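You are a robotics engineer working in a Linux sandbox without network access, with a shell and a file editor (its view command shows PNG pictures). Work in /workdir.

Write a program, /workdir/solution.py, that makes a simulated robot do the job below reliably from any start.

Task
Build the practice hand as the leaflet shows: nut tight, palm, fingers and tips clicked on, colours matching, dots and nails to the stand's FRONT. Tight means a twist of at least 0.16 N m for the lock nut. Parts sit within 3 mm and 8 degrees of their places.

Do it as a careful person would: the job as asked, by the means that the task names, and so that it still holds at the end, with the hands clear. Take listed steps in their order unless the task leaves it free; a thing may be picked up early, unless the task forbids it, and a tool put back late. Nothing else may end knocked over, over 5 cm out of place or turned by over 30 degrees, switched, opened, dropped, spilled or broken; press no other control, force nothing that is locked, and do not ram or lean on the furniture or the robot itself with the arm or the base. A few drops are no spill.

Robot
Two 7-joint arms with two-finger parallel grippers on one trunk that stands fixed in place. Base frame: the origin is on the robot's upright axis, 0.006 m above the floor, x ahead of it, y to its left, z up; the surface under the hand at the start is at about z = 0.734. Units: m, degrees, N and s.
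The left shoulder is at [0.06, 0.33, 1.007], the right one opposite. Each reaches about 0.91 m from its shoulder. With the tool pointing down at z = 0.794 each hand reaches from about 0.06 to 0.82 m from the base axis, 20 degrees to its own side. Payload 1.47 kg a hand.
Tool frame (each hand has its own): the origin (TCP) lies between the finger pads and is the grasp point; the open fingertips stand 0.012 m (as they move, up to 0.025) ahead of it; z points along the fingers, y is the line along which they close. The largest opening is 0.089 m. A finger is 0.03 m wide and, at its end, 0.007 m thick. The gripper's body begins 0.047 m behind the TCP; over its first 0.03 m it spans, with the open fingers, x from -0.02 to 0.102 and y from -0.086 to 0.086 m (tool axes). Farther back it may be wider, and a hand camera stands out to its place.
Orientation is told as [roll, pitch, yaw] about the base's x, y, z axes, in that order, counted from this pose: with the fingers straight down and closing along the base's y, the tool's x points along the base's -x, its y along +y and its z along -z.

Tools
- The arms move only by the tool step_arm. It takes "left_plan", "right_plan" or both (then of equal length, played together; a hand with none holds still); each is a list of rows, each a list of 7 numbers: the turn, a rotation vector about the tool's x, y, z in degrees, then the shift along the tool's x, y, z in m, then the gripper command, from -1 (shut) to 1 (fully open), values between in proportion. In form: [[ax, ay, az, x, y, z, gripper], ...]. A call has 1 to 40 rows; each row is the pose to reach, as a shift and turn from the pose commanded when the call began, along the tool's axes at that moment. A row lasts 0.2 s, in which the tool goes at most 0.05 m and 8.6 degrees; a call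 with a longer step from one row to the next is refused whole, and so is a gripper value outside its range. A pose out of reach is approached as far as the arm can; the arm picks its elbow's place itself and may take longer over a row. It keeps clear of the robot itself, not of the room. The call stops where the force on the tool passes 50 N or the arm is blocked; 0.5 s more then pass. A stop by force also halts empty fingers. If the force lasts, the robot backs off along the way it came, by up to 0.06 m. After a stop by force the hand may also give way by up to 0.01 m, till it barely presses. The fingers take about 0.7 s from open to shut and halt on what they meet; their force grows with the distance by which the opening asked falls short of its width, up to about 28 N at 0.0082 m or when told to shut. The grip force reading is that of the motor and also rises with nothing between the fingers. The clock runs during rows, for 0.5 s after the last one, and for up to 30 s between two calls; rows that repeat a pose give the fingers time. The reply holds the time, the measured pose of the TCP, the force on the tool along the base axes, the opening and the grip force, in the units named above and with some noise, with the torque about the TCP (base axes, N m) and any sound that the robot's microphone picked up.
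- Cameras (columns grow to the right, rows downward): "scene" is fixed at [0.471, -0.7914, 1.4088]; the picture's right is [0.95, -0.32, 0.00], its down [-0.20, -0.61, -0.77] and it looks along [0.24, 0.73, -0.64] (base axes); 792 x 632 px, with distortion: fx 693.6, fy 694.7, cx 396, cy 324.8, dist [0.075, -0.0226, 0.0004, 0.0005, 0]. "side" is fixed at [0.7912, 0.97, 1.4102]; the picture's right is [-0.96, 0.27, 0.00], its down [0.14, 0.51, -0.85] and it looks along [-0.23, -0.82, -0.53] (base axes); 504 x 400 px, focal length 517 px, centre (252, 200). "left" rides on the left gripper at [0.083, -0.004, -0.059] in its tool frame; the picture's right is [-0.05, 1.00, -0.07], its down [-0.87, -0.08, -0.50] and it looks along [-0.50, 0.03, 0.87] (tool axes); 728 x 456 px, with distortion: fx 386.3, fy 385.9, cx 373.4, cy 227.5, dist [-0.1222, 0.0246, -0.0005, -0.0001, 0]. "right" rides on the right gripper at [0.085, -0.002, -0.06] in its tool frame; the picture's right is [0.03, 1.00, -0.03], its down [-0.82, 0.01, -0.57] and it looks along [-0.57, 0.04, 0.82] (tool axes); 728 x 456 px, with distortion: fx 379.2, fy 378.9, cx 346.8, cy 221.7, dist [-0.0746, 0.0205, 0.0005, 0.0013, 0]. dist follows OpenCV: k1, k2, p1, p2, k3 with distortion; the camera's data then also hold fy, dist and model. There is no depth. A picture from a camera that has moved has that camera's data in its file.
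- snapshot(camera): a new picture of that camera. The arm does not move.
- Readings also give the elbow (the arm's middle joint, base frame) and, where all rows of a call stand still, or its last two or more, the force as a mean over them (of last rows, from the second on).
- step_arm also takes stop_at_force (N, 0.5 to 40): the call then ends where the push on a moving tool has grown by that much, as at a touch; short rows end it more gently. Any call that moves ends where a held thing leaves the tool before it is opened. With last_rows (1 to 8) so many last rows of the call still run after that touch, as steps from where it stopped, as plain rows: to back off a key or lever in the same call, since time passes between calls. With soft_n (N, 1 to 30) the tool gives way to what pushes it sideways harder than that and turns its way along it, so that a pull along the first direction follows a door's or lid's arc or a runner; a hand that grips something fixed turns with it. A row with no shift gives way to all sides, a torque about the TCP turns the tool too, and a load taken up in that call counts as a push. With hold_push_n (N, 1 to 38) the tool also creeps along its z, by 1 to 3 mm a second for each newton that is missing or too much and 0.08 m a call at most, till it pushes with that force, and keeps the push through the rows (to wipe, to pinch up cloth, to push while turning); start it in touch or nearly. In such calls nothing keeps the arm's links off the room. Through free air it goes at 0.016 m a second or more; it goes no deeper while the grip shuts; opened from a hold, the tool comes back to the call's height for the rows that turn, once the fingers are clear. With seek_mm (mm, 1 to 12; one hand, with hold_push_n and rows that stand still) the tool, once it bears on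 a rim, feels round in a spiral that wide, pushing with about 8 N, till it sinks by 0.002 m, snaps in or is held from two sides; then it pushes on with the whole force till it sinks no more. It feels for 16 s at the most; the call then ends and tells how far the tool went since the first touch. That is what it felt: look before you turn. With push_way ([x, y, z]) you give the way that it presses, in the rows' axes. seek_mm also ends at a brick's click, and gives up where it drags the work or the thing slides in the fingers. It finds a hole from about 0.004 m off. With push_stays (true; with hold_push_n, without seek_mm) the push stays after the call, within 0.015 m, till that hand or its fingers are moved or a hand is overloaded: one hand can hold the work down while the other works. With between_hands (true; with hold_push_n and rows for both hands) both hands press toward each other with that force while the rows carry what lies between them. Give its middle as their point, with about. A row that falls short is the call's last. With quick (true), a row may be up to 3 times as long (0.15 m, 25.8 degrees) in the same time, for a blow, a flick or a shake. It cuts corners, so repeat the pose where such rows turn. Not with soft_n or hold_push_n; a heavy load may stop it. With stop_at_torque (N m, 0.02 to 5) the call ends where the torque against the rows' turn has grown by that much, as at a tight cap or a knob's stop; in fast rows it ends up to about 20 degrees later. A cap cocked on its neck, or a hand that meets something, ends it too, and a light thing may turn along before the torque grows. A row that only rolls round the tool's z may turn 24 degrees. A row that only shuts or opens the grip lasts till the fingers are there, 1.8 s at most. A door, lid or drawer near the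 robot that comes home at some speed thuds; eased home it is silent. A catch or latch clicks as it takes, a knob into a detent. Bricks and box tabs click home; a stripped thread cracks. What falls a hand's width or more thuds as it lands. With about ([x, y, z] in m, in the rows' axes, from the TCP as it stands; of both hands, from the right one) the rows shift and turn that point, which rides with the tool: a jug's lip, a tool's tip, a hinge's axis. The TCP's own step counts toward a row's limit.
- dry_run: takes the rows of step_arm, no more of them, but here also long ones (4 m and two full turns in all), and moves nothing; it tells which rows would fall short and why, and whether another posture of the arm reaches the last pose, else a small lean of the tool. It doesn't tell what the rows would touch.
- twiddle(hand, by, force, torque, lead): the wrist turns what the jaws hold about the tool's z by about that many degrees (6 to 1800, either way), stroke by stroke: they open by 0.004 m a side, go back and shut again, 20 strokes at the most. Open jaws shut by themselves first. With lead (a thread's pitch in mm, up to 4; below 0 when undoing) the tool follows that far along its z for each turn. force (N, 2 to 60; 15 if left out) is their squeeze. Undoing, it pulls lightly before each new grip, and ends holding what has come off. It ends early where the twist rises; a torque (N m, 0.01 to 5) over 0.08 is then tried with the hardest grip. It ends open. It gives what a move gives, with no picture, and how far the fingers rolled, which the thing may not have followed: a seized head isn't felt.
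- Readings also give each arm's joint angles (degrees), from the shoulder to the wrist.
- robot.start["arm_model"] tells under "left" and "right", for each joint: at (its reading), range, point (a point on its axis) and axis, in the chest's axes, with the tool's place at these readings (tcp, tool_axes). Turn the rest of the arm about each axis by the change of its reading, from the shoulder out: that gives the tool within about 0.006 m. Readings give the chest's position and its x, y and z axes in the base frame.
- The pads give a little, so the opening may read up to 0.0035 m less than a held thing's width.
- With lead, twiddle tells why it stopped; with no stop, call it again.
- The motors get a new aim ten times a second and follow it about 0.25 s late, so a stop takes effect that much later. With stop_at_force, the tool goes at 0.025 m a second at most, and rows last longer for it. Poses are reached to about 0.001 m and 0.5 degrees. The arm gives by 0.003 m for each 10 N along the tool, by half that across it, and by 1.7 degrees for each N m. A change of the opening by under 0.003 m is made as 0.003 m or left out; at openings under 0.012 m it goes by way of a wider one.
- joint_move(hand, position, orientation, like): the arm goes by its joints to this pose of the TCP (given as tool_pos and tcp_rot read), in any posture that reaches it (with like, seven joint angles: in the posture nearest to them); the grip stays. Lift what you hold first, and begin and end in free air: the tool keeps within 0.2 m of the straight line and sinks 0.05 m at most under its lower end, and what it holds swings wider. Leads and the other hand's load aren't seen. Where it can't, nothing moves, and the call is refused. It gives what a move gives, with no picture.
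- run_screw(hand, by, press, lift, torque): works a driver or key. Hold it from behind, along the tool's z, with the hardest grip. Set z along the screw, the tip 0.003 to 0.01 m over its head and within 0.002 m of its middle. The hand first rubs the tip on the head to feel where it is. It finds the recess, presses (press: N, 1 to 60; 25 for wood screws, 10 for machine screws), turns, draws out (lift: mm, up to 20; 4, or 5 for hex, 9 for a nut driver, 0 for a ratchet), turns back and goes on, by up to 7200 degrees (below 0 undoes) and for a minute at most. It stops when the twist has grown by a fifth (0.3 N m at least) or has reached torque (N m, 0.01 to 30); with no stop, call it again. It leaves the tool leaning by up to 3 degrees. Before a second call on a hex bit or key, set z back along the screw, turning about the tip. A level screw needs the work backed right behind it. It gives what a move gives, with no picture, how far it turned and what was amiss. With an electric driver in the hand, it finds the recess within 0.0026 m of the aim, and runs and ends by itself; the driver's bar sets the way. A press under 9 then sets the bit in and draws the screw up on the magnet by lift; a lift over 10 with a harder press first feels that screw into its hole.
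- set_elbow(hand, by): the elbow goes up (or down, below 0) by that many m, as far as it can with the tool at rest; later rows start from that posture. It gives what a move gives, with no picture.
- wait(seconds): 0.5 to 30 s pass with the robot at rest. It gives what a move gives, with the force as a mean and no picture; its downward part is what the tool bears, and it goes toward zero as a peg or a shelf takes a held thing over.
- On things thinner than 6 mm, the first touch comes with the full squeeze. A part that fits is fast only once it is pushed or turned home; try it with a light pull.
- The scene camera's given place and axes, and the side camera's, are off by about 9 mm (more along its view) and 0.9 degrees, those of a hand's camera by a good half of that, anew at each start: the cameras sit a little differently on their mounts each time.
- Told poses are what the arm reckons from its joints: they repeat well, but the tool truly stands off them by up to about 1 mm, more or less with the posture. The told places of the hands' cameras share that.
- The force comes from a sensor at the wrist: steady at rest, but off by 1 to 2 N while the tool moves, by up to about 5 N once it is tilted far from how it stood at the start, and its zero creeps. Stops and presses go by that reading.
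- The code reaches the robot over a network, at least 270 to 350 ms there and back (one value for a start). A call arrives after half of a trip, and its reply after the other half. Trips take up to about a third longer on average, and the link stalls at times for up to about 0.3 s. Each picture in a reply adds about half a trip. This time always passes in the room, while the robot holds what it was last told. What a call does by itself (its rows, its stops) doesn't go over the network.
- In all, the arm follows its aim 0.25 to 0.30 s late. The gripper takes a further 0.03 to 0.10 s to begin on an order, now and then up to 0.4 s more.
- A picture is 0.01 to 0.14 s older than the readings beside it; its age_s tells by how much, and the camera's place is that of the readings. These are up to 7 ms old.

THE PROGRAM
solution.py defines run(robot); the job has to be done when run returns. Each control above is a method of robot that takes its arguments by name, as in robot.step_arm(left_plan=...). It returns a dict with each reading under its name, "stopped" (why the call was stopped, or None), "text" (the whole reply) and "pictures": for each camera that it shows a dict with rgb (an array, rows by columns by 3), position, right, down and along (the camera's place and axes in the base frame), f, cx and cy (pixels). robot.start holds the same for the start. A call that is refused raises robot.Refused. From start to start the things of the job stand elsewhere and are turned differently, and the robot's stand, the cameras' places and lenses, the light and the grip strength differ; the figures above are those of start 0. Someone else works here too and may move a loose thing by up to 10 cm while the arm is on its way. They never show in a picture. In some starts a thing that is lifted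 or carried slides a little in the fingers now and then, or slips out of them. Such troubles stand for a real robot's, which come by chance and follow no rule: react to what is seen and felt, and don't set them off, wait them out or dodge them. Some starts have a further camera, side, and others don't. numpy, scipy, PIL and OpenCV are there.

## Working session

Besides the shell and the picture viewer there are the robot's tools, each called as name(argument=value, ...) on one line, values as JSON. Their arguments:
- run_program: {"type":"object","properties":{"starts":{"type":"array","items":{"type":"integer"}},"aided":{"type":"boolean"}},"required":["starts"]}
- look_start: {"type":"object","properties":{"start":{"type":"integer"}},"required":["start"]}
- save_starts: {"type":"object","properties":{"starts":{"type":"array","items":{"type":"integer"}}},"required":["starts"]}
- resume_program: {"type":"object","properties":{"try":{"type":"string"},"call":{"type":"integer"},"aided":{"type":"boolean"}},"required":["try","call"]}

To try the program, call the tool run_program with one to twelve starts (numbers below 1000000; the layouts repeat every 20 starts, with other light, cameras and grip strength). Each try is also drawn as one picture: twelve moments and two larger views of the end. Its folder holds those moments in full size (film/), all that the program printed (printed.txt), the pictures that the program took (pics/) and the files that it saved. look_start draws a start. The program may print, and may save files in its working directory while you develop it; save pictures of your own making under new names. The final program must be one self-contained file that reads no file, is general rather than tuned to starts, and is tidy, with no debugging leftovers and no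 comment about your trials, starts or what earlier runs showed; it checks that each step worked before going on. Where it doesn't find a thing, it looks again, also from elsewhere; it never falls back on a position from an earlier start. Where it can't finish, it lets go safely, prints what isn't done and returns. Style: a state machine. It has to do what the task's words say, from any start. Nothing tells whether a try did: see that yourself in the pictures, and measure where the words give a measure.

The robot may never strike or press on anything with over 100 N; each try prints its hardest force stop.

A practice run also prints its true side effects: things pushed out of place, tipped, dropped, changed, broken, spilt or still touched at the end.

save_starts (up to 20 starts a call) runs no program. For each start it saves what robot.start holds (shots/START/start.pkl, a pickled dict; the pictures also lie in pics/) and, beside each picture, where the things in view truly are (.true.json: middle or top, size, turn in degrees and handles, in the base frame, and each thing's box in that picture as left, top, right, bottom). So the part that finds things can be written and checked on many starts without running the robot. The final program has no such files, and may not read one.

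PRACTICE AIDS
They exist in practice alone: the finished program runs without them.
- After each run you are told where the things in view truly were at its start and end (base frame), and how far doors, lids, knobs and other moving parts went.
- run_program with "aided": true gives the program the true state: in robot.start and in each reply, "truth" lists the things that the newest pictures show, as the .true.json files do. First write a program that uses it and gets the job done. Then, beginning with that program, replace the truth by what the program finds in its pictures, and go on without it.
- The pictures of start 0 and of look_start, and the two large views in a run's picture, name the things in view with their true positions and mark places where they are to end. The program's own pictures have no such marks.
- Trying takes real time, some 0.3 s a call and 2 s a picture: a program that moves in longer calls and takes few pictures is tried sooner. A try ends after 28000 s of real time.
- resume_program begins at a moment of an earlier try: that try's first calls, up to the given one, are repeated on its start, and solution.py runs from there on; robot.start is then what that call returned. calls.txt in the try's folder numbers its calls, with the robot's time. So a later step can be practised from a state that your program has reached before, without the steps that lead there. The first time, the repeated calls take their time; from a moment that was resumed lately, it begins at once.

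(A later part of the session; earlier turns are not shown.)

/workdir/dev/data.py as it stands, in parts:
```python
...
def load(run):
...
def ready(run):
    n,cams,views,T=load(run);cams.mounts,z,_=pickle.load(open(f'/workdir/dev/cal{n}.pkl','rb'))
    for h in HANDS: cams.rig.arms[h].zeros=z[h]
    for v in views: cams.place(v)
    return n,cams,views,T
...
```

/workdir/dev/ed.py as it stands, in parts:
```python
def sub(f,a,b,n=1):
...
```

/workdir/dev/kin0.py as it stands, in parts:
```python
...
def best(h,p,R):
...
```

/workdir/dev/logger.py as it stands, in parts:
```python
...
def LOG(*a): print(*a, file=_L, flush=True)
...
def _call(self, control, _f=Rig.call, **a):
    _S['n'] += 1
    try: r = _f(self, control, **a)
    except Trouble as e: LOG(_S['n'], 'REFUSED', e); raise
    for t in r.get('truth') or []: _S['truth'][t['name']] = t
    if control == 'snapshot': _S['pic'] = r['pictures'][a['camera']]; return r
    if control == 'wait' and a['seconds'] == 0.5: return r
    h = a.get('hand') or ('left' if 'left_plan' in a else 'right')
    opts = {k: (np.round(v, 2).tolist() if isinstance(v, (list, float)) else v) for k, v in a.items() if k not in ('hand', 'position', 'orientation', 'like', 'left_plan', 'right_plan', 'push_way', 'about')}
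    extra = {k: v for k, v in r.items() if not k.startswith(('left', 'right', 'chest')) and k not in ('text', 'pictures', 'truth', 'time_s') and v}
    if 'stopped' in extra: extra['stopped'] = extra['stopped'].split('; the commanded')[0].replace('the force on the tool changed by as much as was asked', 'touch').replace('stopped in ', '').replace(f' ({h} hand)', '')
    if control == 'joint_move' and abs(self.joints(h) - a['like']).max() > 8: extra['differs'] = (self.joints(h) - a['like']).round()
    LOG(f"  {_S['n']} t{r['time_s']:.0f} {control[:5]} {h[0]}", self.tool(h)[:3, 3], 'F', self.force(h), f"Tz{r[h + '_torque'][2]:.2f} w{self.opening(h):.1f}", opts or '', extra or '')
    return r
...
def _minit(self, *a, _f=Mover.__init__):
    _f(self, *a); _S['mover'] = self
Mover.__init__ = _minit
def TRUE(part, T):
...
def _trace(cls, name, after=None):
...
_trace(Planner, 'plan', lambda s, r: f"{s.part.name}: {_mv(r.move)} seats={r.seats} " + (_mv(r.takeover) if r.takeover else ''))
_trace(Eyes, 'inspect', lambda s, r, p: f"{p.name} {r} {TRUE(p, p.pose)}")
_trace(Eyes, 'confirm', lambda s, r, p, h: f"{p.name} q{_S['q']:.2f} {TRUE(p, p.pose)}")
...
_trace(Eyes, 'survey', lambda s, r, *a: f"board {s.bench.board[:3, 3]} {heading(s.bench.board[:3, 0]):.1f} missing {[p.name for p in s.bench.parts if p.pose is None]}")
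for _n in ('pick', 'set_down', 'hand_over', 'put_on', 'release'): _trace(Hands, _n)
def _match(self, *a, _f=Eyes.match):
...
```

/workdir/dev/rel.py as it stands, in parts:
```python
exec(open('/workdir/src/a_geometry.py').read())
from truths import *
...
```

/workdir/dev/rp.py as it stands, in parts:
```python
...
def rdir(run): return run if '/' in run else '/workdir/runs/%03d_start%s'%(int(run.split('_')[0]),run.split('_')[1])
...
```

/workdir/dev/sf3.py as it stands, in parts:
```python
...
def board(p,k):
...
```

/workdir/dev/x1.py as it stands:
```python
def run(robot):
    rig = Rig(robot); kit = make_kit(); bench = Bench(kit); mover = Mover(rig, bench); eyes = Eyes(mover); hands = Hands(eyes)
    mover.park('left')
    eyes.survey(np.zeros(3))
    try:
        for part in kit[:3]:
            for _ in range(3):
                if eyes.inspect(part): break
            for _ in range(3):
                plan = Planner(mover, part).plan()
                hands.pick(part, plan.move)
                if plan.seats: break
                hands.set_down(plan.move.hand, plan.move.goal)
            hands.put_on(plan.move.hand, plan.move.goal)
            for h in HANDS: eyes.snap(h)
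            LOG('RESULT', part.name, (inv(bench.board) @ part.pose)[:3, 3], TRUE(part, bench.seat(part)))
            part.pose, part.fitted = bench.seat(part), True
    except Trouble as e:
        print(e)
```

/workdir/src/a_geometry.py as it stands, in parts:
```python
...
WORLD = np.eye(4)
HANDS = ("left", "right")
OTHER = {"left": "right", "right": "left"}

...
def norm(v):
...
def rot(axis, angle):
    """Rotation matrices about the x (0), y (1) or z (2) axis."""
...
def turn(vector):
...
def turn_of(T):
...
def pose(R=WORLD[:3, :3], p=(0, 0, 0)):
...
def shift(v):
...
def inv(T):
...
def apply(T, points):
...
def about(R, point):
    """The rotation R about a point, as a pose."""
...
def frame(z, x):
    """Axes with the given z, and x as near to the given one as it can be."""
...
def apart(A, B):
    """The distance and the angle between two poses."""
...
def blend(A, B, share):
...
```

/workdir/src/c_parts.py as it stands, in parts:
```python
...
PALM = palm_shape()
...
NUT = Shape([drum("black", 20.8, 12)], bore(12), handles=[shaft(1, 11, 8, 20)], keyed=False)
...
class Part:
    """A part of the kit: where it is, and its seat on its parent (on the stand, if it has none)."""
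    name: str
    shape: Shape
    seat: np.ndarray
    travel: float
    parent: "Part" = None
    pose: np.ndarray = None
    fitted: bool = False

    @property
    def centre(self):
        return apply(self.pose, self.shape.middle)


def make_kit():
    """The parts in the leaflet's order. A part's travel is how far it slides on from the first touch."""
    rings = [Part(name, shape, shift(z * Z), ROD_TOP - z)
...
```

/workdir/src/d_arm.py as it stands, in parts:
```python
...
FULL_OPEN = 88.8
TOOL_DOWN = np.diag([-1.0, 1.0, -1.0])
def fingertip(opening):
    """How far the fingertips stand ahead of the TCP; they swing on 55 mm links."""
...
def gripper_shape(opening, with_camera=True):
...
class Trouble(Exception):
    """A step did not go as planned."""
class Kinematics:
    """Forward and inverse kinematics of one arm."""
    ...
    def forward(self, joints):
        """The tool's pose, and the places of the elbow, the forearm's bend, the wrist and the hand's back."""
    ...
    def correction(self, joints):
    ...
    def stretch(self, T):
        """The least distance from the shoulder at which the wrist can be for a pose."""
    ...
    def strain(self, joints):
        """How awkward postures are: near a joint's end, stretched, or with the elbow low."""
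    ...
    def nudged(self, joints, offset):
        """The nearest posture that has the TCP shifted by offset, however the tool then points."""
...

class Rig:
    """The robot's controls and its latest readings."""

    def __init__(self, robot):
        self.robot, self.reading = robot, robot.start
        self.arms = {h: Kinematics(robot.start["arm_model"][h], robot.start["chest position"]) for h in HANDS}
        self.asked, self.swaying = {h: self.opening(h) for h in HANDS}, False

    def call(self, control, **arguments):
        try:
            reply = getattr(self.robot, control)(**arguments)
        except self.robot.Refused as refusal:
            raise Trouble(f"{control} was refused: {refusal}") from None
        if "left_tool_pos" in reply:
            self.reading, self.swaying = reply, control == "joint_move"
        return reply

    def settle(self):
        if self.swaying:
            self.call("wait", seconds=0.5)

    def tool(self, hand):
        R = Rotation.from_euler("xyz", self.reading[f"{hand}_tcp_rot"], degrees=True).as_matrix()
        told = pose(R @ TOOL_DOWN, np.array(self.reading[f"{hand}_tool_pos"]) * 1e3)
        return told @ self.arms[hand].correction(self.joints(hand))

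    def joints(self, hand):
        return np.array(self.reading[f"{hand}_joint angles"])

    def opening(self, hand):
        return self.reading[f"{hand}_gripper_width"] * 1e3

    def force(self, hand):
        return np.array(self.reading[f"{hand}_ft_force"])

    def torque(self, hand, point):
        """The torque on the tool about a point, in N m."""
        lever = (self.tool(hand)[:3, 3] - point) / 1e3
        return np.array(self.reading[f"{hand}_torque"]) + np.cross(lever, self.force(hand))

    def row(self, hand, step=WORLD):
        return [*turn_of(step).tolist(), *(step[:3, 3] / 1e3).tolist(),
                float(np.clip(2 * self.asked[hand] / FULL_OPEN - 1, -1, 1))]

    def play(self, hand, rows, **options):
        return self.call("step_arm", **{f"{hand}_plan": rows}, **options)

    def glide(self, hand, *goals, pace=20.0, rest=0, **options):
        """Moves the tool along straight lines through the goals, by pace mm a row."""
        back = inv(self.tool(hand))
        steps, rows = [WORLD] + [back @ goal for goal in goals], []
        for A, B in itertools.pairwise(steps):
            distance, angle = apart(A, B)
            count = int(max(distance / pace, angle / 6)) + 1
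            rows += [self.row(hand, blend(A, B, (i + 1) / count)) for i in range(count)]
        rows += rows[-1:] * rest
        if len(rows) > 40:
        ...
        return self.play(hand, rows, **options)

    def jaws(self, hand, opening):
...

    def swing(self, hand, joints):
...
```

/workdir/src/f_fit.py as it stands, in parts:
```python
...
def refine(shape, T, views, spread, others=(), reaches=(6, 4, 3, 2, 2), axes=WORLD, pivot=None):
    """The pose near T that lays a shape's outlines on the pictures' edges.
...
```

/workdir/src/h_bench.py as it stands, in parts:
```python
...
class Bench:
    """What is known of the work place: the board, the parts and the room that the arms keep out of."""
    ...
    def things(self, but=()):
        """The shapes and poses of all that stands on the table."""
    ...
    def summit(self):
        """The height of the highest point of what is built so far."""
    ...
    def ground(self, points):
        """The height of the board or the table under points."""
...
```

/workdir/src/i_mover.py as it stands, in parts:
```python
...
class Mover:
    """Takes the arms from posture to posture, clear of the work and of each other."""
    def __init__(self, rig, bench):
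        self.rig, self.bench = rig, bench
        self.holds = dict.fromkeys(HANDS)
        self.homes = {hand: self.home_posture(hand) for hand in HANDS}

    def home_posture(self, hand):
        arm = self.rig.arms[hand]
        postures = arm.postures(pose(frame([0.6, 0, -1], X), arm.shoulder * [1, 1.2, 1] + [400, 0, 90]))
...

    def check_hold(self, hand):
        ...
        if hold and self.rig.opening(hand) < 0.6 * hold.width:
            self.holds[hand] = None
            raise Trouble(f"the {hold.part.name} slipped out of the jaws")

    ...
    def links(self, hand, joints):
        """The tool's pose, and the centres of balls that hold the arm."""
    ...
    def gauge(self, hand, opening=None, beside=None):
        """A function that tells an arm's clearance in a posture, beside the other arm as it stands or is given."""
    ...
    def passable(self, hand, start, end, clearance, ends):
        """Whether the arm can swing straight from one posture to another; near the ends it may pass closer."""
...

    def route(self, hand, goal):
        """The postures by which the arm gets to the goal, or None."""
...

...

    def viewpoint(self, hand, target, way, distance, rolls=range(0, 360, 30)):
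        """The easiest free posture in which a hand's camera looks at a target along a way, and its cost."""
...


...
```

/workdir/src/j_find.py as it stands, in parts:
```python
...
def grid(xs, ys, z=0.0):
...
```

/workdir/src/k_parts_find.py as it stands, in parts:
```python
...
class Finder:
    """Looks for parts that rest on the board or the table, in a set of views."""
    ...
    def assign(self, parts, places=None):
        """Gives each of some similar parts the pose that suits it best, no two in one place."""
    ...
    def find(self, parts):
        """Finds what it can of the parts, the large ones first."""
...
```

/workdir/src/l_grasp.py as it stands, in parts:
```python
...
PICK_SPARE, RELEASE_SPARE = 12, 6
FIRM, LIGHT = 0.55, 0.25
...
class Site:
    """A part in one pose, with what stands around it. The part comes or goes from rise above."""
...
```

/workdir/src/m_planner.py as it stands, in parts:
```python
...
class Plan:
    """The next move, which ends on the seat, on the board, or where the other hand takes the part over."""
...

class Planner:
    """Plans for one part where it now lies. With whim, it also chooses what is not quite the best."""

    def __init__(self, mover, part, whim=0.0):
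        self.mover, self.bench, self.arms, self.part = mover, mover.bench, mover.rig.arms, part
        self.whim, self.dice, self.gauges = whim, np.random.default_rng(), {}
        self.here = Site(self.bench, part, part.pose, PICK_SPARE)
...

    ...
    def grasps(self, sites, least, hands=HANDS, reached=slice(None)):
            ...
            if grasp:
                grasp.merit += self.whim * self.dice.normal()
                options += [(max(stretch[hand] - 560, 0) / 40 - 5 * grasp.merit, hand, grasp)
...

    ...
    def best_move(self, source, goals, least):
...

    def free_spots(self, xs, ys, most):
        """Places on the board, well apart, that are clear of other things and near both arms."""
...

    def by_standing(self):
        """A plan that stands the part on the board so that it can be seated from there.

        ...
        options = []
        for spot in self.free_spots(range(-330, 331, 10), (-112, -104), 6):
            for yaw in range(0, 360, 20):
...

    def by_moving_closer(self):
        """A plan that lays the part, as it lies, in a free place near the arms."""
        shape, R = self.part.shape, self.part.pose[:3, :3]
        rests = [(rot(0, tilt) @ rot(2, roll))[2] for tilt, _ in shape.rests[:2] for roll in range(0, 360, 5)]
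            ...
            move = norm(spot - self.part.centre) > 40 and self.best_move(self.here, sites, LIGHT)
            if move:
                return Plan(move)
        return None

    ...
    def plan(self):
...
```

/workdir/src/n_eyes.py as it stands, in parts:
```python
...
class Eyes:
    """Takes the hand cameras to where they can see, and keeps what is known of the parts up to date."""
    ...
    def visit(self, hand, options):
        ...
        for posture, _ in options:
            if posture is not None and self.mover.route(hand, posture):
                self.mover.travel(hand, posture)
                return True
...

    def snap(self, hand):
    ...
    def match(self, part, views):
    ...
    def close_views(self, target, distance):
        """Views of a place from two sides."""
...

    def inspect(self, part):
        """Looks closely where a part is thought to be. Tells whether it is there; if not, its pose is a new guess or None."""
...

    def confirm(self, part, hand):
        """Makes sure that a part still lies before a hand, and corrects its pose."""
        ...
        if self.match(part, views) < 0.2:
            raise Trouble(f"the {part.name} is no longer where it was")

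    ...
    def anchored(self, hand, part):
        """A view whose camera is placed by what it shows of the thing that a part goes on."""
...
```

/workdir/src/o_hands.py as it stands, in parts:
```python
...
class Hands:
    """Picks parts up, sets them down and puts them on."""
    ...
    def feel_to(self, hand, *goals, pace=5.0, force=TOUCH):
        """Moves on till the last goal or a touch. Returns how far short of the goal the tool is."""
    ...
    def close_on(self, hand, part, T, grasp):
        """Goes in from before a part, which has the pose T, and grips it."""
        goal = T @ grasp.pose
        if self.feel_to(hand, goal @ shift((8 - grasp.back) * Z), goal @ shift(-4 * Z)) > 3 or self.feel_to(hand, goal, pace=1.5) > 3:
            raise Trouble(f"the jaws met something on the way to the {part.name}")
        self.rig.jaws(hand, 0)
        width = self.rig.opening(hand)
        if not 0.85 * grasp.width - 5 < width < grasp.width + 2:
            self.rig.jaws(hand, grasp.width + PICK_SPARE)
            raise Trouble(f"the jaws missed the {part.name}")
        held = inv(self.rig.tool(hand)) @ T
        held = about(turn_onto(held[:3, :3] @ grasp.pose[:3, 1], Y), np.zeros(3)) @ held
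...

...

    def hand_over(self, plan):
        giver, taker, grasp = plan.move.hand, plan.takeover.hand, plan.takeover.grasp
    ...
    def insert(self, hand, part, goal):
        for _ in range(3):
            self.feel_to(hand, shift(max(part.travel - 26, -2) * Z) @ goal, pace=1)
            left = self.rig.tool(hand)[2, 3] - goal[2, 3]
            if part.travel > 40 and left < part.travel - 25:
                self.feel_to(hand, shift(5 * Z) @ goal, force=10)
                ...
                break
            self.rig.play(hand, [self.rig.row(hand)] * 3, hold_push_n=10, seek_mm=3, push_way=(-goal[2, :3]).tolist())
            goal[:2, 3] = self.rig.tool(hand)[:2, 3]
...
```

```bash
cd /workdir && python - <<'E'
import sys;sys.path.insert(0,'/workdir/dev')
from ed import sub
f='src/i_mover.py'
s=open(f).read()
a=s.index('    def route(');b=s.index('    def viewpoint(')
s=s[:a]+'''    def waypoints(self, hand, start, goal, extra):
        """Postures by which an arm may go: where it has been, above and behind the straight way, and some at random."""
        arm, dice = self.rig.arms[hand], np.random.default_rng()
        first, last = arm.forward(np.array([start, goal]))[0]
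        nodes = [self.homes[hand], *self.trails[hand][-5:-1], arm.nudged(start, -70 * first[:3, 2]), arm.nudged(goal, -70 * last[:3, 2])]
        steps = itertools.product((0, 0.3, 0.5, 0.7, 1), (50 * Z, 120 * Z, 230 * Z, 100 * (Z - X), 330 * Z - 80 * X), [0])
        strays = zip(dice.random(extra), dice.normal(130 * Z - 50 * X, 80, (extra, 3)), dice.normal(0, 20, (extra, 7)))
        for share, step, bend in (*steps, *strays):
            between = start + share * (goal - start) + bend
            nodes.append(arm.nudged(between, blend(first, last, share)[:3, 3] + step - arm.forward(between)[0][:3, 3]))
        return nodes

    def route(self, hand, goal, extra=0):
        """The postures by which the arm gets to the goal, or None."""
        arm, start, clearance = self.rig.arms[hand], self.rig.joints(hand), self.gauge(hand)
        ends = [(arm.forward(q)[0][:3, 3], min(clearance(q), 8) - 2) for q in (start, goal)]
        if self.passable(hand, start, goal, clearance, ends):
            return [goal]
        nodes = [start, goal] + [q for q in self.waypoints(hand, start, goal, extra) if clearance(q) > 10]
        cost = cdist(nodes, nodes, "chebyshev") + 30
        while True:
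            before = dijkstra(cost, indices=0, return_predecessors=True)[1]
            if before[1] < 0:
                return None
            path = [1]
            while path[0]:
                path.insert(0, before[path[0]])
            for i, j in itertools.pairwise(path):
                if not self.passable(hand, nodes[i], nodes[j], clearance, ends):
                    cost[i, j] = cost[j, i] = 0
                    break
            else:
                return [nodes[i] for i in path[1:]]

    def is_at(self, hand, posture):
        return abs(posture - self.rig.joints(hand)).max() < 12 and max(apart(self.rig.tool(hand), self.links(hand, posture)[0])) < 3

    def travel(self, hand, goal, route=None):
        if self.is_at(hand, goal):
            return
        other = OTHER[hand]
        route = route or self.route(hand, goal) or self.route(hand, goal, 40)
        if route is None and not self.holds[other] and (way_home := self.route(other, self.homes[other], 40)):
            self.travel(other, self.homes[other], way_home)
            route = self.route(hand, goal, 80)
        if route is None:
            raise Trouble(f"no free way for the {hand} arm")
        for posture in route:
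            stopped = self.rig.swing(hand, posture)["stopped"]
            self.trails[hand].append(self.rig.joints(hand))
            self.check_hold(hand)
            if stopped:
                raise Trouble(f"the {hand} arm was stopped: {stopped}")

    def park(self, hand):
        self.travel(hand, self.homes[hand])

    def posture(self, hand, *poses, near=None):
        """The easiest posture at the first pose from which the arm can go on through the others, and its cost."""
        arm, later, cost = self.rig.arms[hand], None, 0
        for T in reversed(poses):
            postures = arm.postures(T)
            if not len(postures):
                return None, np.inf
            if later is not None:
                step = cdist(postures, later, "chebyshev")
                cost = (cost + np.where(step < 35, step / 30, np.inf)).min(1)
            later, cost = postures, cost + arm.strain(postures) / len(poses)
        cost += abs(later - (self.rig.joints(hand) if near is None else near)).max(1) / 150
        return (later[cost.argmin()] if np.isfinite(cost.min()) else None), cost.min()

'''+s[b:]
s=s.replace("self.holds = dict.fromkeys(HANDS)","self.holds, self.trails = dict.fromkeys(HANDS), {hand: [] for hand in HANDS}")
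open(f,'w').write(s)
sub('src/n_eyes.py','''self.mover.route(hand, posture):
                self.mover.travel(hand, posture)''','''(route := self.mover.route(hand, posture)):
                self.mover.travel(hand, posture, route)''')
f='src/o_hands.py'
s=open(f).read().rstrip('\n')+'''

    def strokes(self, nut):
        """Ways to turn the nut at any height: the cost, the hand, its first posture, the tool's first pose and the turn."""
        seat, width = self.bench.seat(nut), np.ptp(nut.shape.corners[:, 0])
        for hand, tilt, span in itertools.product(HANDS, (-25, -15, -5, 5, 15, 25), (90, 150)):
            arm, R = self.rig.arms[hand], rot(1, tilt) @ TOOL_DOWN
            low_corner = R @ [-16 * np.sign(R[2, 0]), 0, fingertip(width)]
            tool = seat @ pose(R, 2 * Z - low_corner * [0.3, 0, 1])
            middle = min(range(0, 360, 5), key=lambda yaw: arm.stretch(about(rot(2, yaw), seat[:3, 3]) @ tool))
            arc = [about(rot(2, middle + yaw), seat[:3, 3]) @ tool for yaw in np.linspace(span, -span, 11) / 2]
            posture, cost = self.mover.posture(hand, arc[0] @ shift(-45 * Z), *arc)
            yield cost - span / 20 + max(max(map(arm.stretch, arc)) - 600, 0) / 15, hand, posture, arc[0], span

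    def tighten(self, nut):
        _, hand, posture, start, span = min(self.strokes(nut), key=itemgetter(0))
        axis, width = self.bench.seat(nut)[:3, 3], np.ptp(nut.shape.corners[:, 0])
        self.mover.park(OTHER[hand])
        self.rig.jaws(hand, width + PICK_SPARE)
        self.mover.travel(hand, posture)
        self.feel_to(hand, start)
        arc = [about(rot(2, -a), axis) @ shift(-a / 180 * Z) @ start for a in np.arange(0, span + 1, 7.5)]
        stops = 0
        for k in range(40):
            free = self.rig.torque(hand, axis)[2]
            self.rig.jaws(hand, 0)
            r = self.rig.glide(hand, *arc[1:], stop_at_torque=0.3, about=(apply(inv(self.rig.tool(hand)), axis) * 0).tolist())
            LOG('stroke', k, span, round(free, 2), round(self.rig.torque(hand, axis)[2], 2))
            done = round(apart(start, self.rig.tool(hand))[1] / 7.5)
            self.rig.jaws(hand, width + 8)
            self.rig.glide(hand, *arc[max(done - 1, 0)::-1])
            if k % 3 == 0 or r['stopped']:
                self.eyes.snap(hand); LOG(TRUE(nut, self.bench.seat(nut)))
            stops += done < 3
            if stops > 1: break
        self.rig.glide(hand, start @ shift(-45 * Z))


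'''
open(f,'w').write(s)
sub('src/d_arm.py','angle / 6)','angle / 8.3)')
sub('src/o_hands.py',', about=(apply(inv(self.rig.tool(hand)), axis) * 0).tolist()','')
sub('dev/x1.py','kit[:3]','kit')
sub('dev/x1.py','''            for h in HANDS: eyes''','''            if part.shape is NUT: hands.tighten(part)
            for h in HANDS: eyes''')
sub('dev/x1.py','''            for _ in range(3):
                if eyes.inspect(part): break
''','''            for _ in range(3):
                if part.pose is None or eyes.inspect(part): break
            if part.pose is None: continue
''')
sub('dev/logger.py',"    _f(self, *a); _S['mover'] = self","    _f(self, *a); _S['mover'] = self; _pk.dump(self.rig.robot.start, open('start.pkl', 'wb'))")
sub('dev/logger.py',"    if control == 'snapshot': _S","    if control != 'snapshot': _pk.dump((_S['n'], control, a, {k: x for k, x in r.items() if k not in ('pictures', 'truth')}), _C); _C.flush()\n    if control == 'snapshot': _S")
sub('dev/logger.py',"_R = []","_C = open('calls.pkl', 'wb')")
E
dev/build.sh dev/logger.py dev/x1.py
```

```text
2019 solution.py
```

run_program(starts=[2,3,7], aided=true)

```text
start 2: the program ran to its end; ended at 273 s after 146 calls; force stops 0; side effects: none; picture: runs/009_start2/film.png
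truly, at the start (base frame, m): wrist collar middle [0.623, 0.362, 0.754], turned -85.0 degrees; wrist sleeve middle [0.827, 0.026, 0.773], turned 8.0 degrees; lock nut middle [0.581, 0.464, 0.753], turned 24.0 degrees; practice palm middle [0.75, 0.026, 0.798], turned -85.0 degrees; practice thumb middle [0.786, 0.394, 0.757], turned -55.0 degrees; practice index finger middle [0.678, 0.54, 0.756], turned 104.0 degrees; practice middle finger middle [0.705, 0.321, 0.779], turned 19.0 degrees; practice ring finger middle [0.683, 0.484, 0.776], turned -153.0 degrees; practice little finger middle [0.686, 0.363, 0.769], turned -24.0 degrees; red nail fingertip middle [0.694, 0.018, 0.757], turned 79.0 degrees; pink nail fingertip middle [0.695, -0.127, 0.755], turned 168.0 degrees; purple nail fingertip middle [0.558, 0.107, 0.756], turned 50.0 degrees; teal nail fingertip middle [0.661, -0.049, 0.755], turned -61.0 degrees; yellow nail fingertip middle [0.655, 0.02, 0.754], turned 98.0 degrees; practice hand stand middle [0.674, 0.194, 0.801], turned -85.0 degrees; practice hand board middle [0.684, 0.194, 0.747], turned -85.0 degrees
truly, at the end (base frame, m): wrist collar middle [0.674, 0.194, 0.774], turned -130.0 degrees; wrist sleeve middle [0.674, 0.193, 0.799], turned 46.0 degrees; lock nut middle [0.616, 0.31, 0.753], turned 11.0 degrees; practice palm middle [0.75, 0.026, 0.798], turned -85.0 degrees; practice thumb middle [0.786, 0.394, 0.757], turned -55.0 degrees; practice index finger middle [0.678, 0.54, 0.756], turned 104.0 degrees; practice middle finger middle [0.705, 0.321, 0.779], turned 19.0 degrees; practice ring finger middle [0.683, 0.484, 0.776], turned -153.0 degrees; practice little finger middle [0.686, 0.363, 0.769], turned -24.0 degrees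; red nail fingertip middle [0.694, 0.018, 0.757], turned 79.0 degrees; pink nail fingertip middle [0.695, -0.127, 0.755], turned 168.0 degrees; purple nail fingertip middle [0.558, 0.107, 0.756], turned 50.0 degrees; teal nail fingertip middle [0.661, -0.049, 0.755], turned -61.0 degrees; yellow nail fingertip middle [0.655, 0.02, 0.754], turned 98.0 degrees; practice hand stand middle [0.674, 0.194, 0.801], turned -85.0 degrees; practice hand board middle [0.684, 0.194, 0.747], turned -85.0 degrees
the nut slipped out of the jaws

start 3: the program ran to its end; ended at 188 s after 93 calls; force stops 0; side effects: none; picture: runs/009_start3/film.png
truly, at the start (base frame, m): wrist collar middle [0.523, 0.268, 0.745], turned -135.0 degrees; wrist sleeve middle [0.712, -0.279, 0.768], turned -12.0 degrees; lock nut middle [0.603, 0.334, 0.748], turned 132.0 degrees; practice palm middle [0.765, -0.107, 0.793], turned -86.0 degrees; practice thumb middle [0.682, 0.325, 0.752], turned 31.0 degrees; practice index finger middle [0.703, 0.384, 0.769], turned -57.0 degrees; practice middle finger middle [0.723, 0.188, 0.774], turned 128.0 degrees; practice ring finger middle [0.714, 0.339, 0.771], turned -62.0 degrees; practice little finger middle [0.711, 0.226, 0.763], turned -58.0 degrees; red nail fingertip middle [0.553, -0.149, 0.743], turned -89.0 degrees; pink nail fingertip middle [0.744, -0.32, 0.75], turned 113.0 degrees; purple nail fingertip middle [0.588, -0.085, 0.75], turned 165.0 degrees; teal nail fingertip middle [0.606, -0.343, 0.747], turned -149.0 degrees; yellow nail fingertip middle [0.843, -0.081, 0.749], turned 85.0 degrees; staff t-shirt middle [0.672, 0.61, 0.784], its own corners (two of the hem, then the upper outer ends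) [[0.708, 0.712, 0.74], [0.692, 0.679, 0.739], [0.625, 0.704, 0.769], [0.64, 0.705, 0.742]], the middle of its top edge [0.654, 0.55, 0.816], 12% lying open; wash tub middle [0.666, 0.607, 0.774], turned 4.0 degrees
truly, at the end (base frame, m): wrist collar middle [0.693, 0.063, 0.769], turned -61.0 degrees; wrist sleeve middle [0.688, -0.216, 0.768], turned -17.0 degrees; lock nut middle [0.603, 0.334, 0.748], turned 132.0 degrees; practice palm middle [0.765, -0.107, 0.793], turned -86.0 degrees; practice thumb middle [0.682, 0.325, 0.752], turned 31.0 degrees; practice index finger middle [0.703, 0.384, 0.769], turned -57.0 degrees; practice middle finger middle [0.723, 0.188, 0.774], turned 128.0 degrees; practice ring finger middle [0.714, 0.339, 0.771], turned -62.0 degrees; practice little finger middle [0.711, 0.226, 0.763], turned -58.0 degrees; red nail fingertip middle [0.553, -0.149, 0.743], turned -89.0 degrees; pink nail fingertip middle [0.744, -0.32, 0.75], turned 113.0 degrees; purple nail fingertip middle [0.588, -0.085, 0.75], turned 165.0 degrees; teal nail fingertip middle [0.606, -0.343, 0.747], turned -149.0 degrees; yellow nail fingertip middle [0.843, -0.081, 0.749], turned 85.0 degrees; guest towel middle [0.679, -0.52, 0.755], its own corners [[0.631, -0.475, 0.737], [0.695, -0.534, 0.74], [0.764, -0.614, 0.74], [0.723, -0.411, 0.739]], 35% lying open; practice hand stand middle [0.693, 0.062, 0.796], turned -86.0 degrees
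the sleeve is no longer where it was

start 7: the program ran to its end; ended at 287 s after 140 calls; force stops 0; side effects: none; picture: runs/009_start7/film.png
truly, at the start (base frame, m): wrist collar middle [0.555, 0.314, 0.755], turned -12.0 degrees; wrist sleeve middle [0.711, -0.167, 0.778], turned -32.0 degrees; lock nut middle [0.645, 0.337, 0.758], turned -28.0 degrees; practice palm middle [0.79, -0.147, 0.769], turned -131.0 degrees; practice thumb middle [0.594, 0.192, 0.762], turned 112.0 degrees; practice index finger middle [0.731, 0.387, 0.76], turned -46.0 degrees; practice middle finger middle [0.75, 0.148, 0.784], turned -7.0 degrees; practice ring finger middle [0.733, 0.33, 0.781], turned 33.0 degrees; practice little finger middle [0.747, 0.232, 0.759], turned -77.0 degrees; red nail fingertip middle [0.597, -0.242, 0.757], turned 70.0 degrees; pink nail fingertip middle [0.666, -0.371, 0.752], turned 22.0 degrees; purple nail fingertip middle [0.709, -0.084, 0.76], turned -161.0 degrees; teal nail fingertip middle [0.657, -0.152, 0.76], turned -73.0 degrees; yellow nail fingertip middle [0.73, -0.331, 0.759], turned -110.0 degrees
truly, at the end (base frame, m): wrist collar middle [0.722, 0.047, 0.779], turned -139.0 degrees; wrist sleeve middle [0.721, 0.047, 0.804], turned 2.0 degrees; lock nut middle [0.673, 0.261, 0.758], turned -30.0 degrees; practice palm middle [0.79, -0.147, 0.769], turned -131.0 degrees; practice thumb middle [0.594, 0.192, 0.762], turned 112.0 degrees; practice index finger middle [0.731, 0.387, 0.76], turned -46.0 degrees; practice middle finger middle [0.75, 0.148, 0.784], turned -7.0 degrees; practice ring finger middle [0.733, 0.33, 0.781], turned 33.0 degrees; practice little finger middle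 [0.747, 0.232, 0.759], turned -77.0 degrees; red nail fingertip middle [0.597, -0.242, 0.757], turned 70.0 degrees; pink nail fingertip middle [0.666, -0.371, 0.752], turned 22.0 degrees; purple nail fingertip middle [0.709, -0.084, 0.76], turned -161.0 degrees; teal nail fingertip middle [0.656, -0.152, 0.76], turned -73.0 degrees; yellow nail fingertip middle [0.73, -0.331, 0.759], turned -110.0 degrees; wash tub middle [0.701, 0.592, 0.784], turned 3.0 degrees; staff t-shirt middle [0.707, 0.596, 0.793], its own corners (two of the hem, then the upper outer ends) [[0.745, 0.697, 0.749], [0.728, 0.664, 0.749], [0.662, 0.69, 0.779], [0.677, 0.691, 0.752]], the middle of its top edge [0.689, 0.536, 0.826], 12% lying open
the nut is no longer where it was
```

```bash
cd /workdir && tail -12 runs/009_start2/log.txt | cut -c1-260; tail -9 runs/009_start3/log.txt | cut -c1-200;  tail -9 runs/009_start7/log.txt | cut -c1-200
```

```text
  138 t261 joint l [581.6 464.1 800.8] F [0.1 0.1 0.5] Tz0.01 w54.0  
  140 snap left
confirm (0s) nut q0.77 [581.  464.  752.8] tilt 0.4 yaw -1.1 | err [ 0.  -0.  -0.2] true tilt 0 yaw 24.0
  141 t265 step_ l [580.5 463.7 777.6] F [-0.1  0.1  0.3] Tz0.00 w54.0 {'stop_at_force': 5.0} 
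  142 t267 step_ l [579.3 464.4 773.2] F [-0.2  0.1  0.4] Tz-0.01 w54.0 {'stop_at_force': 5.0} 
  143 t268 step_ l [579.4 464.2 773.5] F [-0.4  0.1  0.5] Tz-0.01 w41.4  
  144 t270 step_ l [579.5 463.5 814.3] F [-0.5  0.3 -0.3] Tz-0.01 w41.4  
  145 snap left
sight_held (0s) q0.81 [580.8 463.6 793.6] tilt 0.4 yaw -0.9 | err [-0.2 -0.4 -0.4] true tilt 0 yaw 24.0 inhand [ 1.5 -0.2 26.7]
put_on left
  146 t272 joint l [644.4 274.1 922.6] F [0.  0.3 0.5] Tz0.01 w0.0  {'stopped': 'stopped: the held thing left the tool', 'stopped (left hand)': 'the held thing left the tool; the commanded pose is now the measured one'}
put_on TROUBLE the nut slipped out of the jaws
  89 snap right
inspect (0s) sleeve True [ 712.9 -279.   768.1] tilt 0.1 yaw -0.3 | err [0.9 0.  0.1] true tilt 0 yaw -12.0
plan (1s) sleeve: right merit 1.06 th30 ph160 w47.0 cost -2.8 to [693.6  62.4 767.7] seats=True 
pick sleeve
  90 t183 step_ r [ 657.8 -273.1  871.2] F [-0.2  0.5  0.2] Tz-0.02 w58.7  
  91 t186 joint r [ 679.4 -266.7  834.5] F [0.2 0.5 0.2] Tz-0.03 w58.7  
  93 snap right
confirm TROUBLE the sleeve is no longer where it was
pick TROUBLE the sleeve is no longer where it was
  136 snap left
inspect (0s) nut True [643.8 338.1 758.1] tilt 1.3 yaw -1.9 | err [-1.2  1.1  0.1] true tilt 0 yaw -28.0
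plan (1s) nut: left merit 0.78 th20 ph-180 w41.6 cost -1.9 to [722.3  48.4 829.6] seats=True 
pick nut
  137 t282 step_ l [574.2 345.  835.6] F [-0.1  0.2  0.2] Tz-0.03 w53.2  
  138 t285 joint l [637.3 338.4 813.4] F [0.  0.6 0.1] Tz-0.04 w53.2  
  140 snap left
confirm TROUBLE the nut is no longer where it was
pick TROUBLE the nut is no longer where it was
```

```bash
cd /workdir/dev && cat > c1.py <<'E'
from rp import *
def calls(run):
    f=open(rdir(run)+'/calls.pkl','rb')
    while True:
        try: yield pickle.load(f)
        except EOFError: return
def told(r,h): return pose(Rotation.from_euler('xyz',r[h+'_tcp_rot'],degrees=True).as_matrix()@TOOL_DOWN,np.array(r[h+'_tool_pos'])*1e3)
if __name__=='__main__':
  cmd={}
  for n,c,a,r in calls(sys.argv[1]):
    if c=='joint_move': h=a['hand'];cmd[h]=told({h+'_tcp_rot':a['orientation'],h+'_tool_pos':a['position']},h);d=''
    elif c=='step_arm':
        h='left' if 'left_plan' in a else 'right';row=np.array(a[h+'_plan'][-1]);d=cmd[h][:3,:3]@row[3:6]*1e3;cmd[h]=cmd[h]@pose(turn(row[:3]),row[3:6]*1e3)
    if int(sys.argv[2])<n<int(sys.argv[3]): print(n,c[:4],h[0],told(r,h)[:3,3]-cmd[h][:3,3],turn_of(told(r,h)@inv(cmd[h])),d,bool(r['stopped']))
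E
python c1.py 9_7 52 82
```

```text
53 step l [0.2  0.12 0.06] [-0.03 -0.02 -0.11] [0. 0. 0.] False
54 join l [ 0.23  0.94 -0.15] [ 0.03 -0.2  -0.07]  False
55 wait l [ 0.03  0.44 -0.15] [ 0.   -0.29  0.03]  False
57 step l [-0.07  0.23  0.08] [0.05 0.2  0.14] [-20.     9.51 -35.32] False
58 step l [0.12 0.01 0.04] [-0.09 -0.09  0.21] [-1.49  1.12 -3.76] False
59 step l [ 0.12 -0.19  0.04] [-0.09 -0.09  0.21] [0. 0. 0.] False
60 step l [0.09 0.28 0.44] [-0.09 -0.09  0.21] [ 0.13 -0.07 40.  ] False
62 join l [ 0.66  0.46 -0.56] [-0.02  0.25 -0.1 ]  False
63 join l [0.43 0.01 0.48] [-0.08 -0.13  0.04]  False
64 wait l [0.33 0.11 0.28] [-0.08 -0.13  0.04]  False
66 step l [-0.2  -0.04 -0.07] [ 0.14 -0.17  0.05] [ -0.66  -0.45 -10.35] False
67 join r [-0.46  0.39 -0.27] [-0.16  0.25 -0.05]  False
68 join r [ 0.43  0.31 -0.33] [ 0.    0.01 -0.19]  False
69 join r [0.35 0.11 0.33] [-0.16 -0.01  0.3 ]  False
70 wait r [0.15 0.21 0.53] [-0.19  0.03  0.22]  False
73 step l [ 0.24  0.7  -0.09] [-0.02  0.15 -0.06] [ 0.16 -0.43 -2.08] False
76 step l [0.41 0.35 0.39] [ 0.12 -0.   -0.07] [-0.07 -0.65 -0.77] False
77 step l [0.61 0.33 0.36] [ 0.27 -0.16 -0.08] [ -0.2    0.32 -28.47] False
78 step l [1.03 1.07 0.45] [ 0.18 -0.1   0.05] [ -0.42  -0.15 -56.99] False
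79 step l [1.24 1.26 3.66] [ 0.15 -0.13  0.18] [-0.31 -0.58 -9.12] False
81 step l [1.24 1.26 3.56] [ 0.15 -0.13  0.18] [0. 0. 0.] False
```

```bash
cd /workdir && python - <<'E'
import sys;sys.path.insert(0,'/workdir/dev')
from ed import sub
f='src/d_arm.py'
s=open(f).read()
s=s[:s.index('class Rig:')]+'''class Rig:
    """The robot's controls, its latest readings and what it was last told."""

    def __init__(self, robot):
        self.robot, self.reading, self.swaying = robot, robot.start, False
        self.arms = {h: Kinematics(robot.start["arm_model"][h], robot.start["chest position"]) for h in HANDS}
        self.asked = {h: self.opening(h) for h in HANDS}
        self.commanded = {h: self.told(h) for h in HANDS}

    def call(self, control, **arguments):
        try:
            reply = getattr(self.robot, control)(**arguments)
        except self.robot.Refused as refusal:
            raise Trouble(f"{control} was refused: {refusal}") from None
        if "left_tool_pos" in reply:
            self.reading, self.swaying = reply, control == "joint_move"
        return reply

    def settle(self):
        if self.swaying:
            self.call("wait", seconds=0.5)

    def told(self, hand):
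        R = Rotation.from_euler("xyz", self.reading[f"{hand}_tcp_rot"], degrees=True).as_matrix()
        return pose(R @ TOOL_DOWN, np.array(self.reading[f"{hand}_tool_pos"]) * 1e3)

    def tool(self, hand):
        return self.told(hand) @ self.arms[hand].correction(self.joints(hand))

    def joints(self, hand):
        return np.array(self.reading[f"{hand}_joint angles"])

    def opening(self, hand):
        return self.reading[f"{hand}_gripper_width"] * 1e3

    def force(self, hand):
        return np.array(self.reading[f"{hand}_ft_force"])

    def torque(self, hand, point):
        """The torque on the tool about a point, in N m."""
        lever = (self.tool(hand)[:3, 3] - point) / 1e3
        return np.array(self.reading[f"{hand}_torque"]) + np.cross(lever, self.force(hand))

    def play(self, hand, steps, **options):
        """Runs rows, given as steps from the pose last commanded."""
        grip = float(np.clip(2 * self.asked[hand] / FULL_OPEN - 1, -1, 1))
        rows = [[*turn_of(step).tolist(), *(step[:3, 3] / 1e3).tolist(), grip] for step in steps]
        reply = self.call("step_arm", **{f"{hand}_plan": rows}, **options)
        strayed = reply["stopped"] or options.keys() & {"hold_push_n", "soft_n"}
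        self.commanded[hand] = self.told(hand) if strayed else self.commanded[hand] @ steps[-1]
        return reply

    def glide(self, hand, *goals, pace=20.0, **options):
        """Moves the tool along straight lines through the goals, by pace mm a row."""
        back = inv(self.commanded[hand] @ self.arms[hand].correction(self.joints(hand)))
        steps = []
        for A, B in itertools.pairwise([WORLD] + [back @ goal for goal in goals]):
            distance, angle = apart(A, B)
            count = int(max(distance / pace, angle / 8)) + 1
            steps += [blend(A, B, (i + 1) / count) for i in range(count)]
        while True:
            reply = self.play(hand, steps[:40], **options)
            if reply["stopped"] or len(steps) <= 40:
                return reply
            steps = [inv(steps[39]) @ step for step in steps[40:]]

    def jaws(self, hand, opening):
        self.asked[hand] = opening
        return self.play(hand, [WORLD])

    def swing(self, hand, joints):
        T = self.arms[hand].told(joints)
        angles = Rotation.from_matrix(T[:3, :3] @ TOOL_DOWN).as_euler("xyz", degrees=True)
        reply = self.call("joint_move", hand=hand, position=(T[:3, 3] / 1e3).tolist(),
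                          orientation=angles.tolist(), like=joints.tolist())
        self.commanded[hand] = self.told(hand) if reply["stopped"] else T
        return reply


'''
open(f,'w').write(s)
f='src/o_hands.py'
sub(f,'[self.rig.row(hand)]','[WORLD]',9)
sub(f,'''        goal = T @ grasp.pose
        if self.feel_to(hand, goal @ shift((8 - grasp.back) * Z), goal @ shift(-4 * Z)) > 3 or self.feel_to(hand, goal, pace=1.5) > 3:
            raise Trouble(f"the jaws met something on the way to the {part.name}")
        self.rig.jaws(hand, 0)
        width = self.rig.opening(hand)
        if not 0.85 * grasp.width - 5 < width < grasp.width + 2:
            self.rig.jaws(hand, grasp.width + PICK_SPARE)
''','''        goal = T @ grasp.pose
        before = goal @ shift((8 - grasp.back) * Z)
        if self.feel_to(hand, before, goal @ shift(-4 * Z)) < 3 and self.feel_to(hand, goal, pace=1.5) < 3:
            self.rig.jaws(hand, 0)
        width = self.rig.opening(hand)
        if not 0.85 * grasp.width - 3 < width < grasp.width + 2:
            self.rig.jaws(hand, grasp.width + PICK_SPARE)
            self.feel_to(hand, before)
''')
sub(f,'''    def hand_over(''','''    def withdraw(self, hand):
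        """Lifts a hand clear of the work, and lays down what it holds."""
        hold, tool = self.mover.holds[hand], self.rig.tool(hand)
        near_stand = norm((tool - self.bench.board)[:2, 3]) < 130
        height = self.bench.summit() + 70 if near_stand and hold else self.bench.board[2, 3] + 130
        if tool[2, 3] < height - 5:
            self.feel_to(hand, shift((height - tool[2, 3]) * Z) @ tool, force=10)
        if hold:
            self.mover.park(OTHER[hand])
            self.set_down(hand, resting_site(self.mover, hand))

    def hand_over(''')
f='src/m_planner.py'
s=open(f).read()
a=s.index('    def free_spots(');b=s.index('    def by_standing(')
s=s[:a]+s[b:]
s=s.replace('''class Planner:''','''def free_spots(bench, part, ys, most):
    """Places on the board, well apart, where a part is clear of other things and near both arms."""
    spots = apply(bench.board, grid(range(-330, 331, 10), ys).reshape(-1, 3))
    taken = np.vstack([apply(T, shape.sketch) for shape, T in bench.things([part])])
    room = cdist(spots[:, :2], taken[:, :2]).min(1)
    merit = np.minimum(room, 60) - 0.06 * norm(spots[:, :2] - [400, 60]) + 4 * part.setbacks * DICE.random(len(spots))
    merit[room < 14 + 0.8 * part.shape.radius] = -np.inf
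    for _ in range(most):
        if np.isfinite(merit.max()):
            yield spots[merit.argmax()]
            merit[norm(spots - spots[merit.argmax()]) < 70] = -np.inf


def ups(shape, rests):
    """The directions in a shape that may point up as it lies in some of its rests."""
    rolls = (0, 180) if shape is PALM else range(0, 360, 5)
    return [(rot(0, tilt) @ rot(2, roll))[2] for tilt, _ in rests for roll in rolls]


def lying_sites(bench, part, up):
    """For a few free spots, the part resting there at several turns, with a direction of it up."""
    shape, R = part.shape, frame(up, X + 0.1 * Y).T
    laid = pose(R, -R @ shape.middle * [1, 1, 0] - (shape.corners @ up).min() * Z)
    for spot in free_spots(bench, part, range(round(shape.radius) - 100, 40, 10), 4):
        yield [Site(bench, part, pose(rot(2, yaw), spot) @ laid, PICK_SPARE) for yaw in range(0, 360, 40)]


def resting_site(mover, hand):
    """Where a hand can lay its part down, however that sits in the jaws."""
    hold = mover.holds[hand]
    shape, gripper = hold.part.shape, apply(inv(hold.pose), gripper_shape(round(hold.width)).corners)
    up = max(ups(shape, shape.rests), key=lambda up: min((gripper @ up).min() - (shape.corners @ up).min(), 1) + 0.5 * up[2])
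    for sites in lying_sites(mover.bench, hold.part, up):
        costs = [mover.posture(hand, shift(s.rise * Z) @ s.pose @ inv(hold.pose), s.pose @ inv(hold.pose))[1] for s in sites]
        if np.isfinite(min(costs)):
            return sites[np.argmin(costs)]
    raise Trouble(f"no place to lay the {hold.part.name} down")


class Planner:''')
a=s.index('        shape, R = self.part.shape, self.part.pose');b=s.index('            if move:\n                return Plan(move)')
s=s[:a]+'''        shape = self.part.shape
        for sites in lying_sites(self.bench, self.part, max(ups(shape, shape.rests[:2]), key=self.part.pose[2, :3].dot)):
            move = norm(apply(sites[0].pose, shape.middle) - self.part.centre) > 40 and self.best_move(self.here, sites, LIGHT)
'''+s[b:]
s=s.replace("self.free_spots(range(-330, 331, 10), (-112, -104), 6)","free_spots(self.bench, self.part, (-112, -104), 6)")
s=s.replace('With whim, it also chooses what is not quite the best.','After setbacks it also chooses what is not quite the best.')
s=s.replace("part, whim=0.0):","part):").replace("self.whim, self.dice, self.gauges = whim, np.random.default_rng(), {}","self.gauges = {}")
s=s.replace("self.whim * self.dice.normal()","0.025 * min(self.part.setbacks, 5) * DICE.normal()")
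open(f,'w').write(s)
sub('src/a_geometry.py','OTHER = {','DICE = np.random.default_rng()\nOTHER = {')
f='src/i_mover.py'
sub(f,"arm, dice = self.rig.arms[hand], np.random.default_rng()","arm = self.rig.arms[hand]");sub(f,"dice.","DICE.",9)
sub(f,'''            self.holds[hand] = None
            raise''','''            self.holds[hand], hold.part.last_seen = None, self.rig.tool(hand)[:3, 3]
            raise''')
sub('src/c_parts.py','''    fitted: bool = False
''','''    last_seen: np.ndarray = None
    fitted: bool = False
    setbacks: int = 0
''')
sub('src/c_parts.py','''self.shape.middle)
''','''self.shape.middle)

    def lose(self):
        self.last_seen, self.pose, self.fitted = self.centre, None, False
''')
f='src/n_eyes.py'
s=open(f).read()
a=s.index('    def inspect(');b=s.index('    def confirm(')
s=s[:a]+'''    def search(self, part):
        """Looks for a lost part all around the place where it was last seen."""
        place, part.last_seen = part.last_seen, None
        place[2] = self.bench.ground(place)
        Finder(self.bench, self.close_views(place, 320)).find([part])

    def inspect(self, part):
        """Looks closely where a part is thought to be. If another lies there, the two were mixed up."""
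        place = part.centre
        views = self.close_views(place, 160 + part.shape.radius)
        before = {p: p.pose for p in self.bench.parts if p is not part and part.parent and p.parent and not p.fitted}
        place[2] = self.bench.ground(place)
        part.lose()
        Finder(self.bench, views).assign([part, *before], [place])
        if part.pose is None:
            part.pose = next((T for p, T in before.items() if p.pose is not T), None)
            raise Trouble(f"the {part.name} is not where it seemed to be")

'''+s[b:]
s=s.replace('''            raise Trouble(f"the {part.name} is no longer''','''            part.lose()
            raise Trouble(f"the {part.name} is no longer''')
s=s.rstrip('\n')+'''

    def misfit(self, part):
        """How a part that was put on stands off its seat, as a pose in the seat's axes."""
        views, others = [self.anchored(hand, part) for hand in HANDS], self.bench.things([part])
        part.pose = refine(part.shape, part.pose, views, (2, 2, 4 * part.shape.keyed, 1, 1, 2), others, (7, 5, 3, 2))
        if self.match(part, views) < 0.25:
            part.lose()
            raise Trouble(f"the {part.name} is not on its seat")
        return inv(self.bench.seat(part)) @ part.pose


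'''
open(f,'w').write(s)
E
cat > src/p_job.py <<'E'
# ---------------------------------------------------------------- the job

MOST_SETBACKS = 12


class State(Enum):
    SURVEY = auto()
    CHOOSE = auto()
    LOCATE = auto()
    PICK = auto()
    SET_DOWN = auto()
    HAND_OVER = auto()
    PUT_ON = auto()
    TIGHTEN = auto()
    CHECK = auto()
    RECOVER = auto()
    FINISH = auto()
    DONE = auto()


class Job:
    """The state machine. Each state is a method of its name that returns the next state, or raises Trouble."""

    def __init__(self, robot):
        self.bench = Bench(make_kit())
        self.mover = Mover(Rig(robot), self.bench)
        self.eyes = Eyes(self.mover)
        self.hands = Hands(self.eyes)
        self.part, self.plan, self.move = self.bench.parts[0], None, None

    def run(self):
        state = State.SURVEY
        while state is not State.DONE:
            try:
                state = getattr(self, state.name.lower())()
            except Trouble as trouble:
                print(f"{state.name.lower()}: {trouble}")
                self.part.setbacks += 1
                state = State.RECOVER if self.part.setbacks < MOST_SETBACKS + 3 else State.FINISH

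    def survey(self):
        self.eyes.survey(DICE.uniform(-50, 50, 3) * [1, 1, 0] * min(self.part.setbacks, 1))
        return State.CHOOSE

    def choose(self):
        left = [part for part in self.bench.parts if not part.fitted]
        if not left or left[0].setbacks >= MOST_SETBACKS:
            return State.FINISH
        self.part = left[0]
        return State.LOCATE

    def locate(self):
        if self.part.pose is None and self.part.last_seen is not None:
            self.eyes.search(self.part)
        if self.part.pose is None:
            self.part.setbacks += 1
            return State.SURVEY
        self.eyes.inspect(self.part)
        return State.PICK

    def pick(self):
        self.plan = Planner(self.mover, self.part).plan()
        self.move = self.plan.move
        self.hands.pick(self.part, self.move)
        return State.PUT_ON if self.plan.seats else State.HAND_OVER if self.plan.takeover else State.SET_DOWN

    def set_down(self):
        self.hands.set_down(self.move.hand, self.move.goal)
        return State.PICK

    def hand_over(self):
        self.hands.hand_over(self.plan)
        self.move = self.plan.takeover
        return State.PUT_ON

    def put_on(self):
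        self.hands.put_on(self.move.hand, self.move.goal)
        return State.TIGHTEN if self.part.shape is NUT else State.CHECK

    def tighten(self):
        self.hands.tighten(self.part)
        self.part.pose = self.bench.seat(self.part)
        return State.CHECK

    def check(self):
        self.eyes.misfit(self.part)
        self.part.pose, self.part.fitted = self.bench.seat(self.part), True
        return State.CHOOSE

    def recover(self):
        for hand in sorted(HANDS, key=lambda hand: self.mover.holds[hand] is not None):
            self.hands.withdraw(hand)
        return State.CHOOSE

    def finish(self):
        for hand in HANDS:
            try:
                self.mover.park(hand)
            except Trouble as trouble:
                print(f"finish: {trouble}")
        left = [part.name for part in self.bench.parts if not part.fitted]
        print("Not done: " + ", ".join(left) if left else "The practice hand is built.")
        return State.DONE


def run(robot):
    Job(robot).run()
E
python - <<'E'
import sys;sys.path.insert(0,'/workdir/dev')
from ed import sub
f='dev/logger.py'
sub(f,"for _n in ('pick',","""_trace(Eyes, 'search', lambda s, r, p: f"{p.name} {TRUE(p, p.pose)}")
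_trace(Eyes, 'misfit', lambda s, r, p: f"{p.name} q{_S['q']:.2f} {r[:3, 3]} {turn_of(r)} SEAT {TRUE(p, s.bench.seat(p))}")
for _n in ('withdraw', 'tighten', 'pick',""")
sub(f,"{p.name} {r} {TRUE","{p.name} {TRUE")
E
dev/build.sh dev/logger.py
```

```text
2166 solution.py
```

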